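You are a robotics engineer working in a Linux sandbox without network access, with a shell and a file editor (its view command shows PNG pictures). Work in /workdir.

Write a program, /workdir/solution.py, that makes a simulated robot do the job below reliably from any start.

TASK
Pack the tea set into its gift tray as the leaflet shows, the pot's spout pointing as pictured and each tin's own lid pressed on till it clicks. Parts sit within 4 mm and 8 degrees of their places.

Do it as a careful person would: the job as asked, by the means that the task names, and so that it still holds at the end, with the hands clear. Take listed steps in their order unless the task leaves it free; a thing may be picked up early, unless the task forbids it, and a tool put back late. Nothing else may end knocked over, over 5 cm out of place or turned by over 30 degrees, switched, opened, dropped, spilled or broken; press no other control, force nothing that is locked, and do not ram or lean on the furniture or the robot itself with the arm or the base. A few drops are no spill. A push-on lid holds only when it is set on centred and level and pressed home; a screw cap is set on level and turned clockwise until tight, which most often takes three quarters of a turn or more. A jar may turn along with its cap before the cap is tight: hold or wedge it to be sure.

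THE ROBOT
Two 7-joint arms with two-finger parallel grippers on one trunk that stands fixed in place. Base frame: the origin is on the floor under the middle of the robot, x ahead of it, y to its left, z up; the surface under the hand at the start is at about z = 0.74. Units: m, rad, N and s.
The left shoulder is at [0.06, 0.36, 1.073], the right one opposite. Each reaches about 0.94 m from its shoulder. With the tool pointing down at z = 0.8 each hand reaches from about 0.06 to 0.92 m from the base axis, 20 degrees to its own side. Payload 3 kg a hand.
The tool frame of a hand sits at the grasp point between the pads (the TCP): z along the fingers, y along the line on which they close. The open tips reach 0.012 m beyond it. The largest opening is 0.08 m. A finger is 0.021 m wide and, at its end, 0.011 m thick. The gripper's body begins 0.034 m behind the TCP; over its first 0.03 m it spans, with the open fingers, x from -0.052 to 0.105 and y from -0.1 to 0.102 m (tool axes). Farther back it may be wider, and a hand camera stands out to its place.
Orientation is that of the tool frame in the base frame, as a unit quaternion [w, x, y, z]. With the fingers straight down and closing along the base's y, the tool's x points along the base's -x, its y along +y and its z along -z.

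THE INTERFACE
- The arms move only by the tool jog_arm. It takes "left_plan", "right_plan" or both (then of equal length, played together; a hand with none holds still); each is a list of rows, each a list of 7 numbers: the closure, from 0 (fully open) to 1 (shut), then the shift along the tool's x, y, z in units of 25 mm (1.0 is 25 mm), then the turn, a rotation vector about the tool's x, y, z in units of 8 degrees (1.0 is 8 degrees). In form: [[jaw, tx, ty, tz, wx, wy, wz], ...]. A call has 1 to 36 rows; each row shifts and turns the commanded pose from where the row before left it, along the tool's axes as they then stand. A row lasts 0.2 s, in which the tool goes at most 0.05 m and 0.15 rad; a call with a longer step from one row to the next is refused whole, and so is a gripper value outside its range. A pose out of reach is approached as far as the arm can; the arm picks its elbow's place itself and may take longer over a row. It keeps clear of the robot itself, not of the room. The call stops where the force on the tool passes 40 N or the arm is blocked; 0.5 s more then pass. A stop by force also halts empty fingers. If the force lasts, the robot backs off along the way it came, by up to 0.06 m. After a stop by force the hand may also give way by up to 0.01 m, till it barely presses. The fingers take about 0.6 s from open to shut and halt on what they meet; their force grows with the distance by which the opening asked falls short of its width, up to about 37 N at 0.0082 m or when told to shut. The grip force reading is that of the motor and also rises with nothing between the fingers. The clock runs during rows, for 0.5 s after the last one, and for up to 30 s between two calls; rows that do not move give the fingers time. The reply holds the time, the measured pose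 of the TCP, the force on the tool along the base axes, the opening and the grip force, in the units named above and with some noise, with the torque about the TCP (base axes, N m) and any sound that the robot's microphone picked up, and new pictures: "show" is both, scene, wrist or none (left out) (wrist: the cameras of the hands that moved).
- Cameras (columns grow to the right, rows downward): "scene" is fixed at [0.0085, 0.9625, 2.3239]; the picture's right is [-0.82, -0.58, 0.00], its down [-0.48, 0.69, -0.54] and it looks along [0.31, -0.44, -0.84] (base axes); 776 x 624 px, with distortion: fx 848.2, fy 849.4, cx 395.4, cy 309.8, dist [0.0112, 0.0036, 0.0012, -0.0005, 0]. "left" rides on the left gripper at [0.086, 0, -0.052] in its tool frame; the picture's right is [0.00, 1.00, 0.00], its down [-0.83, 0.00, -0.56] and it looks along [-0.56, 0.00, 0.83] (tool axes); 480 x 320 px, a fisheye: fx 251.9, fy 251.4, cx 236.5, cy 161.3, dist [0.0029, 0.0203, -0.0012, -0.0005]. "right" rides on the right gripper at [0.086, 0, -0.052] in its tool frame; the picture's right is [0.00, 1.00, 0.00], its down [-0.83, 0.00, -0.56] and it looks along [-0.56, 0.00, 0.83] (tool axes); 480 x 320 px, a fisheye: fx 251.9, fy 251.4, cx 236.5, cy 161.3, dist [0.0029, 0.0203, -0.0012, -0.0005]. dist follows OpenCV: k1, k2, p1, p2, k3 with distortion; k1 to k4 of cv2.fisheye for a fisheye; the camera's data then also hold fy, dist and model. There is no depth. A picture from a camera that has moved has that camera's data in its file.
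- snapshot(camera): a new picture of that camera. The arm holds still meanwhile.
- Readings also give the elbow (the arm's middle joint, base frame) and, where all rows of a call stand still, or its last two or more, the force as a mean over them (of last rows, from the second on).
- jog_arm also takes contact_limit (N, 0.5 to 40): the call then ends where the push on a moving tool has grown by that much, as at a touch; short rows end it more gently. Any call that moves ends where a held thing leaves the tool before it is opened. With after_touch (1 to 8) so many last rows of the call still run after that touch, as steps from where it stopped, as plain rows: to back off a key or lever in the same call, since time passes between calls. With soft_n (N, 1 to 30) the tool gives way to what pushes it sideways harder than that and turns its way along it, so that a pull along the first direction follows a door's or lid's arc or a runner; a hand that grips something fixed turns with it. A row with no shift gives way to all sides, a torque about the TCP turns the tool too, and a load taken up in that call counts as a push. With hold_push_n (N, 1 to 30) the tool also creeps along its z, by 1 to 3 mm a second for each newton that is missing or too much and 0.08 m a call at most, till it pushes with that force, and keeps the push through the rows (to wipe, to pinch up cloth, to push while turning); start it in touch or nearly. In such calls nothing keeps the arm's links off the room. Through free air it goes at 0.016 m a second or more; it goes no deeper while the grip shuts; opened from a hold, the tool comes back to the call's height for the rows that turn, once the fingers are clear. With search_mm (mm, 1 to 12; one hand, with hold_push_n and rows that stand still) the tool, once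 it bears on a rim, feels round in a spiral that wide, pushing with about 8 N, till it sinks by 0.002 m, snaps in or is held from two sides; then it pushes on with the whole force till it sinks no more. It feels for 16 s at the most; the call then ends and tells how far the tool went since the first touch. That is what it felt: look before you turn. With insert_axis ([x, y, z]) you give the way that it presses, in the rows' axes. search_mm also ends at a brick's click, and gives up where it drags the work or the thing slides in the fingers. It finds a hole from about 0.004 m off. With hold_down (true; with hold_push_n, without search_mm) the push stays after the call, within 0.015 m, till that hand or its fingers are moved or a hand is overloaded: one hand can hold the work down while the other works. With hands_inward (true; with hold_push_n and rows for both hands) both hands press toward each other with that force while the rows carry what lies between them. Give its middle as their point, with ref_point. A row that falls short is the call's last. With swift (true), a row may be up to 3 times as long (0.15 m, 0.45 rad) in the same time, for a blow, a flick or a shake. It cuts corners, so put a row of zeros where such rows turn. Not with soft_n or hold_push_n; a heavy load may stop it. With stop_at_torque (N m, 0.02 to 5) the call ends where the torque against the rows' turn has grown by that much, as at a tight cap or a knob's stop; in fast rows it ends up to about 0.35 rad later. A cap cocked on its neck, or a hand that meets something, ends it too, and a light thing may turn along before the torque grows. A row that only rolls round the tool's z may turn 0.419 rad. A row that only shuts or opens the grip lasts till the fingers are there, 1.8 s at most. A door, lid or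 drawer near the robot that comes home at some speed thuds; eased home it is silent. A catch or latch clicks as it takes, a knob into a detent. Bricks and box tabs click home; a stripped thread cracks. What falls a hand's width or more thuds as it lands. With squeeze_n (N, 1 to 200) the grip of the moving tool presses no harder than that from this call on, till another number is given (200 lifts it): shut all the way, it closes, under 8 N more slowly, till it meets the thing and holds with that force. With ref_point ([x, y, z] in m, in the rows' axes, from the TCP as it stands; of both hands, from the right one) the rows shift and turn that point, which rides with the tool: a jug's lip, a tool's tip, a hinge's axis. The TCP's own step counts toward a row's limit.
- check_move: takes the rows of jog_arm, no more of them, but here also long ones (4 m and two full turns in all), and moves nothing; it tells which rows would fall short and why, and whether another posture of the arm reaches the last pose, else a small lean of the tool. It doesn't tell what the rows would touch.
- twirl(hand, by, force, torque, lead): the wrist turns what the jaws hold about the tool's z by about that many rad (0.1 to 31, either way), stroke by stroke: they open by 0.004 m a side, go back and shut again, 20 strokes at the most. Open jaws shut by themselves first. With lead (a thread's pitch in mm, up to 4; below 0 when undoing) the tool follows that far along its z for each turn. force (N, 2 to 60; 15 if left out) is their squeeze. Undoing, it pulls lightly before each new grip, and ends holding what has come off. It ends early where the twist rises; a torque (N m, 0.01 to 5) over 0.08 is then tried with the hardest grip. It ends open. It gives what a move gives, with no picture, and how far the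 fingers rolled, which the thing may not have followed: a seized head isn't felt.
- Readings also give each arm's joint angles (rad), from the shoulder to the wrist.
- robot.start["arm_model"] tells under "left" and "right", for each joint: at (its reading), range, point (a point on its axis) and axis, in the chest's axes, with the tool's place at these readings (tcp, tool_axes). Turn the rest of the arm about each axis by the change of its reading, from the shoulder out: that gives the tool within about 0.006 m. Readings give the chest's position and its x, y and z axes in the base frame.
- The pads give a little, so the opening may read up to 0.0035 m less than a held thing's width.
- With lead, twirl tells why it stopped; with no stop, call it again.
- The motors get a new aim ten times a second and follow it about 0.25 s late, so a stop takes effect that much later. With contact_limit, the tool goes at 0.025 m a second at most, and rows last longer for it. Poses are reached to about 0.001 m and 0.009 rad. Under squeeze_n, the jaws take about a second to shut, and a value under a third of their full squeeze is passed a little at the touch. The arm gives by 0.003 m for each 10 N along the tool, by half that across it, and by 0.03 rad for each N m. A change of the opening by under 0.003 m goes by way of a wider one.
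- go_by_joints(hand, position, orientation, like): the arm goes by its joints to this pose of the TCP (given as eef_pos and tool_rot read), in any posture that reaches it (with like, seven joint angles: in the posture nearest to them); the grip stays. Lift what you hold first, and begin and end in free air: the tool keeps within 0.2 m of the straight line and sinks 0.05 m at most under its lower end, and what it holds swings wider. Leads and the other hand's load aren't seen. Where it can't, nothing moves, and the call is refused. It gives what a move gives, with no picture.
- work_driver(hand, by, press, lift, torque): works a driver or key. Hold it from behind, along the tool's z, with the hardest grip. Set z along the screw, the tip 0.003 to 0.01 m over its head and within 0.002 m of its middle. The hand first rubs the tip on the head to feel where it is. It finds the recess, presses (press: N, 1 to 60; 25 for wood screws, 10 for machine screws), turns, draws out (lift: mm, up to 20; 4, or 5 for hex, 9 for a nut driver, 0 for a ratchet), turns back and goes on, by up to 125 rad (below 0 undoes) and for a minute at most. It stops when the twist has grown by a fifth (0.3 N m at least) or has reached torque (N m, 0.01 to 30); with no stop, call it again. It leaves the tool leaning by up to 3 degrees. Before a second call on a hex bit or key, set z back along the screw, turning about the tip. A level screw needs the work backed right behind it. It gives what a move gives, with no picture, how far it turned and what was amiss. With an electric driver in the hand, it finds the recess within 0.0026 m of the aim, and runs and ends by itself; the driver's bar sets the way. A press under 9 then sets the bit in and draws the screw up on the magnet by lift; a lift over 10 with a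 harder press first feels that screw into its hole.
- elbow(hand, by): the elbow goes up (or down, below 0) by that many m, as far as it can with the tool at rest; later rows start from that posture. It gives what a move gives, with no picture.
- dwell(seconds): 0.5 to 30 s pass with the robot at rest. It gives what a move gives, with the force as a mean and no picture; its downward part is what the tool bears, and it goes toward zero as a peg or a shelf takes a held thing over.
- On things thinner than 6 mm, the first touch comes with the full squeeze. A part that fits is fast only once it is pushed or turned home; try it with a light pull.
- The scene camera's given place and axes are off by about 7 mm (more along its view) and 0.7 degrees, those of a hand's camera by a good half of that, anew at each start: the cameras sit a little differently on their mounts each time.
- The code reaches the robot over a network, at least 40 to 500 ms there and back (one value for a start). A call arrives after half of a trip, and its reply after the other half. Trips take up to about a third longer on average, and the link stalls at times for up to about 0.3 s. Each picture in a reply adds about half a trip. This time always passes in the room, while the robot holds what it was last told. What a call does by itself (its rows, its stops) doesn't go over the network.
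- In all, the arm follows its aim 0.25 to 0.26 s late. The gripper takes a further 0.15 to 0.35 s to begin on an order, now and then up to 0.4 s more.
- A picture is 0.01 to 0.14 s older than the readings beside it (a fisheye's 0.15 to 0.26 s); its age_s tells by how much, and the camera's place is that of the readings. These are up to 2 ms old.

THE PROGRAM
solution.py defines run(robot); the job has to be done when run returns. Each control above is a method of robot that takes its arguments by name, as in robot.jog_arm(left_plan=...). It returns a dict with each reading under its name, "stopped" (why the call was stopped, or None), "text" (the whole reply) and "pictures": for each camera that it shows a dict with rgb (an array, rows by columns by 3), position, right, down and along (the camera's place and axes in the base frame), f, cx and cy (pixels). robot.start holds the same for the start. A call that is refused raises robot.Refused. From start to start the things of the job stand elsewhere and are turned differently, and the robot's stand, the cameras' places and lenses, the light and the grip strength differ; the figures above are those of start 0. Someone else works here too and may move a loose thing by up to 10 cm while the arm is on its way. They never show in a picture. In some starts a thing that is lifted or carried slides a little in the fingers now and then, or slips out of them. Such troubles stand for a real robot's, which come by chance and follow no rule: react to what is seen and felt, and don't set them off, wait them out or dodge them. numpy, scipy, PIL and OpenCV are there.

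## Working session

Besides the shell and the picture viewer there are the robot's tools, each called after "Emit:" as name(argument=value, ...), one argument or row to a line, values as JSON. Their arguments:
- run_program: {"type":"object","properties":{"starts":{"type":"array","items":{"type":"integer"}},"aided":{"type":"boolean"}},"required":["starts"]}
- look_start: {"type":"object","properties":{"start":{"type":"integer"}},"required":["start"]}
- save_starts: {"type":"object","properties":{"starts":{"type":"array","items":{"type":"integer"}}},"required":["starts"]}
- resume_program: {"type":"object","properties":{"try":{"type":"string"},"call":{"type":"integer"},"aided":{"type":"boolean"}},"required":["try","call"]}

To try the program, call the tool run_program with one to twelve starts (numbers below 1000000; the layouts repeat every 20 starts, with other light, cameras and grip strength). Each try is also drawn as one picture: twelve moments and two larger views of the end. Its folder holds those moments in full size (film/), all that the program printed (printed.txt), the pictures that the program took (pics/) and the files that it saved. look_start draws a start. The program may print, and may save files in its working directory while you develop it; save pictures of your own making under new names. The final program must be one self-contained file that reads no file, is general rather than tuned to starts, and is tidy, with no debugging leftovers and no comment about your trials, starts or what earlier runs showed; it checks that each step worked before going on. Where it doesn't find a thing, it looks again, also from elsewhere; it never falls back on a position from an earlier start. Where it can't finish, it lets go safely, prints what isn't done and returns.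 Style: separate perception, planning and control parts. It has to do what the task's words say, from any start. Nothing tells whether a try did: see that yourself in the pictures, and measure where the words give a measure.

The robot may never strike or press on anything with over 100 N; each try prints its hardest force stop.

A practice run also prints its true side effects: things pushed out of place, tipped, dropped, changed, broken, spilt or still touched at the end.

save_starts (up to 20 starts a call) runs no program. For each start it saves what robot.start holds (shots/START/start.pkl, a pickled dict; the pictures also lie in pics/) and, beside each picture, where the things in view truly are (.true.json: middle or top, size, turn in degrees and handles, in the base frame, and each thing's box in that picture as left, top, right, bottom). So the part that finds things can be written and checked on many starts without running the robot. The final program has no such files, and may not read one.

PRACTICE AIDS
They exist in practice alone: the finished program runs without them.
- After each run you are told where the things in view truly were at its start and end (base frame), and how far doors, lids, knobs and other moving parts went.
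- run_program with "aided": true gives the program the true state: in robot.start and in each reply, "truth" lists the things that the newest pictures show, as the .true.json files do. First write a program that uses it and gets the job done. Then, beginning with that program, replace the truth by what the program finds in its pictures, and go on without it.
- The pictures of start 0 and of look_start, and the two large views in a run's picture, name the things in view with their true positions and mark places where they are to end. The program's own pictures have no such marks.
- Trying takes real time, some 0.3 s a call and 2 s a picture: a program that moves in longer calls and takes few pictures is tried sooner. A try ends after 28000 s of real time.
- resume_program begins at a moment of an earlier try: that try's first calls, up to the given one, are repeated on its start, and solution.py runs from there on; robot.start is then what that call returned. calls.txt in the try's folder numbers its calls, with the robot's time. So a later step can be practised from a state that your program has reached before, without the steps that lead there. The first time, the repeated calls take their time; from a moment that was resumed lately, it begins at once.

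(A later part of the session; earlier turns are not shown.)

```bash
cd /workdir && cat runs/009_start5/dev.txt | cut -c1-190 | head -150; ls runs/009_start5 | head -30; cat runs/010_start5/printed.txt | cut -c1-300 | head -40
```

```text
 174    examine blackT v22 [0.67 0.49] 0.24 tilt 135 err(23.4,335.6,-18.5) tilt 135/0 yaw -23
 177    examine tortoise v22 [0.66 0.5 ] 0.64 tilt 0 err(0.8,-0.6,0.1) tilt 0/0 yaw -0
 178    examine cup3(blu v22 [0.7 0.5] 0.20 tilt 50 err(-25.1,-93.0,-1.0) tilt 50/0
 193    examine redT v24 [0.37 0.53] 0.14 tilt 44 err(-263.8,536.5,3.4) tilt 44/0 yaw -60
 194    examine greenT v24 [0.37 0.53] 0.14 tilt 44 err(-227.8,623.5,3.4) tilt 44/0 yaw 69
 196    examine blackT v24 [0.37 0.52] 0.28 tilt 34 err(-277.5,367.3,4.0) tilt 34/0 yaw -3
 196    examine cup2(whi v24 [0.37 0.53] 0.77 tilt 0 err(-0.4,-0.5,3.4) tilt 0/0
 220    examine redT v26 [0.65 0.17] 0.20 tilt 82 err(16.9,161.0,7.9) tilt 82/0 yaw 45
 221    examine greenT v26 [0.65 0.17] 0.13 tilt 0 err(47.7,248.0,0.1) tilt 0/0 yaw 61
 222    examine blackT v26 [0.64 0.16] 0.70 tilt 0 err(-0.4,-0.3,0.2) tilt 0/0 yaw -0
 222    examine cup2(whi v26 [0.64 0.16] 0.24 tilt 47 err(283.9,-367.8,4.7) tilt 47/0
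 238    examine redT v28 [ 0.63 -0.  ] 0.68 tilt 0 err(0.2,-0.2,-0.6) tilt 0/0 yaw -9
 239    examine greenT v28 [0.64 0.01] 0.15 tilt 0 err(35.7,86.7,-0.1) tilt 0/0 yaw 78
 239    examine tortoise v28 [0.63 0.  ] 0.00  
 240    examine cup2(whi v28 [0.64 0.01] 0.24 tilt 121 err(264.3,-530.4,10.8) tilt 121/0
 253    examine cup3(blu v30 [0.72 0.58] 0.60 tilt 0 err(-0.2,0.2,1.6) tilt 0/0
 269    examine greenT v32 [ 0.6  -0.09] 0.70 tilt 0 err(-0.2,-0.4,0.2) tilt 0/0 yaw 1
 270    examine cup2(whi v32 [ 0.6  -0.08] 0.24 tilt 23 err(229.3,-619.2,4.4) tilt 23/0
 286    examine cup2(whi v34 [0.35 0.62] 0.73 tilt 0 err(-0.4,-0.6,3.7) tilt 0/0
 305    examine cup3(blu v36 [ 0.36 -0.31] 0.33 tilt 44 err(-128.5,-934.0,-19.5) tilt 44/0
 309 survey [0.4457 0.2561 0.7706] 38 views; pot 0.83 L-pot 0.75 jug 0.77 redT 0.68 greenT 0.70 blackT 0.70 L-redT 0.89 L-greenT 0.92 L-blackT 0.66 scoop 0.77 tortoise 0.64 cup1(gre 0.75 cup
 309 == advance pot
 324    review pot v38 0.75 moved (0.1,0.5,2.6) tilt 0 err(0.6,0.1,-0.8) tilt 0/0 yaw 1
 325    move pot left final from [ 0.33 -0.1 ] pitch -0>0 head 123>-70 w 54.5 gaps (7.0,7.0)
 334    refit pot v40 0.76 moved (-0.2,0.2,-0.4) tilt 0 err(0.4,0.3,-1.2) tilt 0/0 yaw 1
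 337    feel touched False miss (-0.3,1.1,-1.0) F [0.4, -0.2, -0.3]
 339    grip w 55.3 f 13.1
 356    held pot v41 0.75 moved (0.2,-0.1,-0.4) tilt 0 err(0.4,-0.2,-0.5) tilt 0/0 yaw 0
 356    track v41 True (1.2,0.6,-0.6) yaw -90.1
 365    feel touched True miss (0.4,-1.6,3.3) F [0.3, -0.2, 0.3]
 372    track v42 True (-0.5,-0.2,-0.3) yaw -90.1
 372    refit pot v42 0.70 moved (-0.6,0.6,0.7) tilt 1 err(1.2,0.2,-0.8) tilt 1/0 yaw 0
 372    seated pot True (0.5,0.1,-0.7) tilt 0.6 yaw 0.6
 372 == advance L-pot
 386    review L-pot v43 0.77 moved (-0.0,0.6,2.4) tilt 0 err(0.5,0.4,1.6) tilt 0/0
 387    move L-pot left final from [ 0.49 -0.15] pitch -0>0 head -120>-120 w 10.9 gaps (7.0,7.0)
 393    refit L-pot v45 0.84 moved (0.2,-0.0,-0.8) tilt 0 err(0.7,0.4,0.8) tilt 0/0
 395    feel touched False miss (0.2,0.3,-0.5) F [-0.1, 0.3, -0.1]
 397    grip w 11.1 f 13.2
 405    held L-pot v46 0.52 moved (0.5,0.1,-0.1) tilt 0 err(0.9,1.0,-0.3) tilt 0/1
 405    track v46 True (-0.4,-0.2,-0.0) yaw -90.2
 405    refit pot v46 0.81 moved (0.6,-0.1,0.1) tilt 1 err(1.5,-0.2,-0.8) tilt 1/0 yaw 1
 410    feel touched True miss (0.8,1.1,6.0) F [0.3, -0.2, -0.1]
 415    track v47 True (-0.1,0.1,0.1) yaw -90.1
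 415    refit L-pot v47 0.56 moved (-0.7,-1.0,-0.4) tilt 1 err(0.6,-0.2,0.0) tilt 1/0
 415    seated L-pot True (-0.1,0.3,0.5) tilt 0.9 yaw -0.2
 415 == advance jug
 425    review jug v48 0.76 moved (-0.7,0.5,0.1) tilt 0 err(0.8,0.6,-0.1) tilt 0/0 yaw -1
 427    move jug left final from [0.61 0.64] pitch 0>0 head -159>90 w 45.2 gaps (7.0,7.0)
 428    SETBACK OutOfReach the left hand has no way to [0.61 0.64 0.82]
 430 == advance jug
 440    review jug v50 0.78 moved (-0.0,0.0,-0.0) tilt 0 err(0.7,0.7,-0.2) tilt 0/0 yaw 0
 441    move jug left final from [0.61 0.64] pitch -0>0 head 12>-100 w 45.2 gaps (7.0,7.0)
 445    refit jug v52 0.80 moved (0.4,0.1,-0.4) tilt 0 err(1.1,0.7,-0.6) tilt 0/0 yaw 1
 447    feel touched False miss (0.5,-1.6,0.4) F [0.1, -0.1, -0.9]
 450    grip w 45.6 f 13.4
 463    held jug v53 0.46 moved (0.4,0.8,-0.0) tilt 1 err(0.8,-0.3,-0.6) tilt 1/1 yaw 1
 463    track v53 True (0.5,-1.3,-0.4) yaw -90.1
 470    feel touched True miss (-0.6,0.5,4.0) F [-0.2, 0.3, -0.4]
 476    track v54 True (0.0,-0.1,0.1) yaw -90.1
 476    refit jug v54 0.43 moved (0.5,0.1,0.1) tilt 1 err(0.5,0.1,-0.6) tilt 1/0 yaw -1
 476    seated jug True (-0.8,0.0,-1.0) tilt 0.5 yaw -0.8
 476 == advance redT
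 486    review redT v55 0.70 moved (1.0,0.5,0.5) tilt 0 err(1.2,0.2,-0.1) tilt 0/0 yaw 1
 488    move redT left final from [0.63 0.  ] pitch -0>0 head -103>-60 w 36.8 gaps (7.0,7.0)
 495    refit redT v57 0.71 moved (-0.2,-0.2,-0.1) tilt 0 err(1.0,0.0,-0.2) tilt 0/0 yaw 11
 498    feel touched False miss (0.4,0.1,-0.6) F [-0.1, -0.2, -1.0]
 501    grip w 37.1 f 13.3
 509    held redT v58 0.64 moved (0.2,0.2,-0.1) tilt 1 err(0.3,0.4,-0.3) tilt 1/0 yaw 10
 509    track v58 True (0.5,-0.7,-0.1) yaw -90.1
 514    feel touched True miss (-0.7,-1.2,15.4) F [0.5, 1.4, 0.3]
 517    held redT v59 0.61 moved (0.0,0.1,0.0) tilt 0 err(0.3,1.0,-1.1) tilt 0/0 yaw 10
 517    track v59 True (-0.1,0.1,0.0) yaw -90.1
 522    feel touched True miss (0.4,0.7,4.5) F [0.2, 0.3, 0.2]
 527    track v60 True (0.1,0.0,0.1) yaw -90.1
 528    refit redT v60 0.41 moved (-0.1,0.8,0.8) tilt 1 err(0.3,1.2,0.8) tilt 1/0 yaw 10
 528    seated redT True (-1.5,-0.0,0.2) tilt 0.8 yaw -0.4
 528 == advance greenT
 538    review greenT v61 0.71 moved (-0.4,-0.8,0.2) tilt 0 err(1.3,0.2,0.2) tilt 0/0 yaw -1
 540    move greenT left final from [ 0.6  -0.09] pitch -0>0 head -84>-90 w 36.8 gaps (7.0,7.0)
 545    refit greenT v63 0.68 moved (-0.2,-0.2,-0.2) tilt 0 err(1.1,0.0,0.0) tilt 0/0 yaw -1
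 547    feel touched False miss (-0.2,0.7,-0.6) F [0.1, -0.1, 0.4]
 548    grip w 37.2 f 12.8
 555    held greenT v64 0.57 moved (0.1,-0.7,-0.8) tilt 0 err(0.1,0.0,-0.6) tilt 0/1 yaw 2
 555    track v64 True (-0.2,-0.9,-0.2) yaw -90.1
 561    feel touched True miss (-0.1,0.3,4.4) F [0.2, -0.3, 0.6]
 566    track v65 True (-0.2,0.1,0.1) yaw -90.1
 566    refit greenT v65 0.58 moved (1.2,1.7,0.9) tilt 0 err(0.9,1.5,0.8) tilt 0/0 yaw -1
 566    seated greenT True (-1.9,1.3,0.2) tilt 0.3 yaw -2.7
 566 == advance blackT
 578    review blackT v66 0.72 moved (1.3,0.5,-0.3) tilt 0 err(0.8,0.2,-0.1) tilt 0/0 yaw 1
 579    move blackT left final from [0.64 0.16] pitch -0>0 head -49>-70 w 36.7 gaps (7.0,7.0)
 584    refit blackT v68 0.80 moved (0.1,-0.1,-0.1) tilt 0 err(0.9,0.1,-0.2) tilt 0/0 yaw 2
 586    feel touched False miss (0.5,-1.0,-1.0) F [0.1, -0.8, -0.6]
 587    grip w 37.1 f 13.3
 592    held blackT v69 0.47 moved (0.2,-0.7,-0.2) tilt 0 err(0.8,-0.6,-1.1) tilt 0/0 yaw 3
 592    track v69 True (0.5,-0.8,0.0) yaw -90.1
 595    feel touched True miss (-0.3,-0.0,3.8) F [-0.3, 0.7, 0.8]
 600    track v70 True (-0.2,0.2,0.0) yaw -90.1
 600    refit blackT v70 0.35 moved (0.3,1.4,1.1) tilt 0 err(0.9,0.7,0.4) tilt 0/0 yaw 3
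 600    seated blackT True (-1.1,0.0,-0.1) tilt 0.3 yaw 0.2
 600 == advance L-redT
 609    review L-redT v71 0.92 moved (-0.1,0.2,0.7) tilt 0 err(1.3,-0.2,-1.7) tilt 0/0
 610    move L-redT left final from [ 0.65 -0.15] pitch -0>0 head -60>-60 w 37.2 gaps (7.0,4.0)
 615    refit L-redT v73 0.94 moved (-0.2,0.2,0.3) tilt 0 err(1.1,-0.0,-1.4) tilt 0/0
 616    feel touched False miss (-0.2,0.5,-0.6) F [-0.7, 0.0, 0.0]
 617    grip w 36.9 f 27.9
 624    held L-redT v74 0.81 moved (-0.3,1.0,0.7) tilt 1 err(0.4,0.9,-0.7) tilt 1/0
 624    track v74 True (-0.2,1.3,0.0) yaw -90.1
 625    refit redT v74 0.30 moved (-0.3,0.4,0.1) tilt 1 err(-0.2,1.4,0.8) tilt 1/0 yaw 9
 633    feel touched True miss (-0.2,0.0,5.2) F [-0.6, -0.1, 0.1]
 653    reply {'hold_push_n': 20, 'search_mm': 3} stopped in row 12 (left hand): it sank and bears again, or is held from two sides; the commanded pose is now the measured one [] F [-1.1, -1
 653    SETBACK Bumped stopped in row 12 (left hand): it sank and bears again, or is held from two sides
 653 Traceback (most recent call last):
  File "solution.py", line 1852, in run
    self.advance(part)
    ~~~~~~~~~~~~^^^^^^
  File "solution.py", line 2037, in <lambda>
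    old=getattr(cls,name); setattr(cls,name,lambda self,*a,**k:f(old,self,*a,**k))
                                                               ~^^^^^^^^^^^^^^^^^
  File "solution.py", line 2096, in _
    try: return old(self,part)
                ~~~^^^^^^^^^^^
  File "solution.py", line 1886, in advance
    self.deliver(move)
    ~~~~~~~~~~~~^^^^^^
  File "solution.py", line 1956, in deliver
    part.clicked = arm.push(self.LID_PUSH, search=3)
                   ~~~~~~~~^^^^^^^^^^^^^^^^^^^^^^^^^
  File "solution.py", line 1619, in push
    self._play(self._still(12), hold_push_n=force, **({"search_mm": search} if search else {}))
    ~~~~~~~~~~^^^^^^^^^^^^^^^^^^^^^^^^^^^^^^^^^^^^^^^^^^^^^^^^^^^^^^^^^^^^^^^^^^^^^^^^^^^^^^^^^
  File "solution.py", line 2037, in <lambda>
    old=getattr(cls,name); setattr(cls,name,lambda self,*a,**k:f(old,self,*a,**k))
                                                               ~^^^^^^^^^^^^^^^^^
  File "solution.py", line 2045, in _
    try: return old(self,rows,**o)
                ~~~^^^^^^^^^^^^^^^
  File "solution.py", line 1574, in _play
    raise (Slipped if "left the tool" in reason else Bumped)(reason.split(";")[0])
<run_path>.Bumped: stopped in row 12 (left hand): it sank and bears again, or is held from two sides

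During handling of the above exception, another exception occurred:

Traceback (most recent call last):
  File "solution.py", line 2108, in run
    try: _run(robot)
         ~~~~^^^^^^^
  File "solution.py", line 2006, in run
    packer.run()
calls.txt
dev.txt
film
film.png
log.pkl
pics
printed.txt
sheet0.png
solution.py
start [0.5103, 0.2136, 0.8076] [-0.8, -0.7, 1.4] None stopped in row 19 (left hand): the force on the tool changed by as much as was asked; the commanded pose now lies on the row's line, as far along as the tool got {} [([0.51, 0.214, 0.782], [0.759, 0.804], 0), ([0.51, 0.214, 0.803], [0.796, 0.81],
6 [0.5099, 0.2137, 0.8067] [0.9, 1.7, 6.0] [0.28, 0.36, 4.88] None {'heard': 'snap'} [([0.51, 0.214, 0.782], [0.759, 0.804], 1), ([0.51, 0.214, 0.802], [0.795, 0.809], 1)]
12 [0.5102, 0.2138, 0.8064] [-2.0, 0.9, 12.2] [-1.66, 0.74, 11.27] None {} [([0.51, 0.214, 0.781], [0.759, 0.804], 1), ([0.51, 0.214, 0.802], [0.795, 0.809], 1)]
20 [0.5104, 0.2138, 0.8063] [-2.1, -0.1, 22.2] [-1.36, -0.07, 19.49] None {} [([0.51, 0.214, 0.781], [0.759, 0.804], 0), ([0.51, 0.214, 0.802], [0.795, 0.809], 0)]
28 [0.5107, 0.2136, 0.8045] [-3.4, -0.5, 28.3] [-2.66, -0.06, 26.29] None {} [([0.511, 0.214, 0.781], [0.759, 0.804], 0), ([0.511, 0.214, 0.802], [0.795, 0.809], 0)]
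up [0.5094, 0.2136, 0.8137] [0.8, 0.9, -0.7] [0.14, 0.12, -0.15] None {} [([0.509, 0.214, 0.791], [0.768, 0.813], 0), ([0.51, 0.214, 0.811], [0.804, 0.818], 0)]
```

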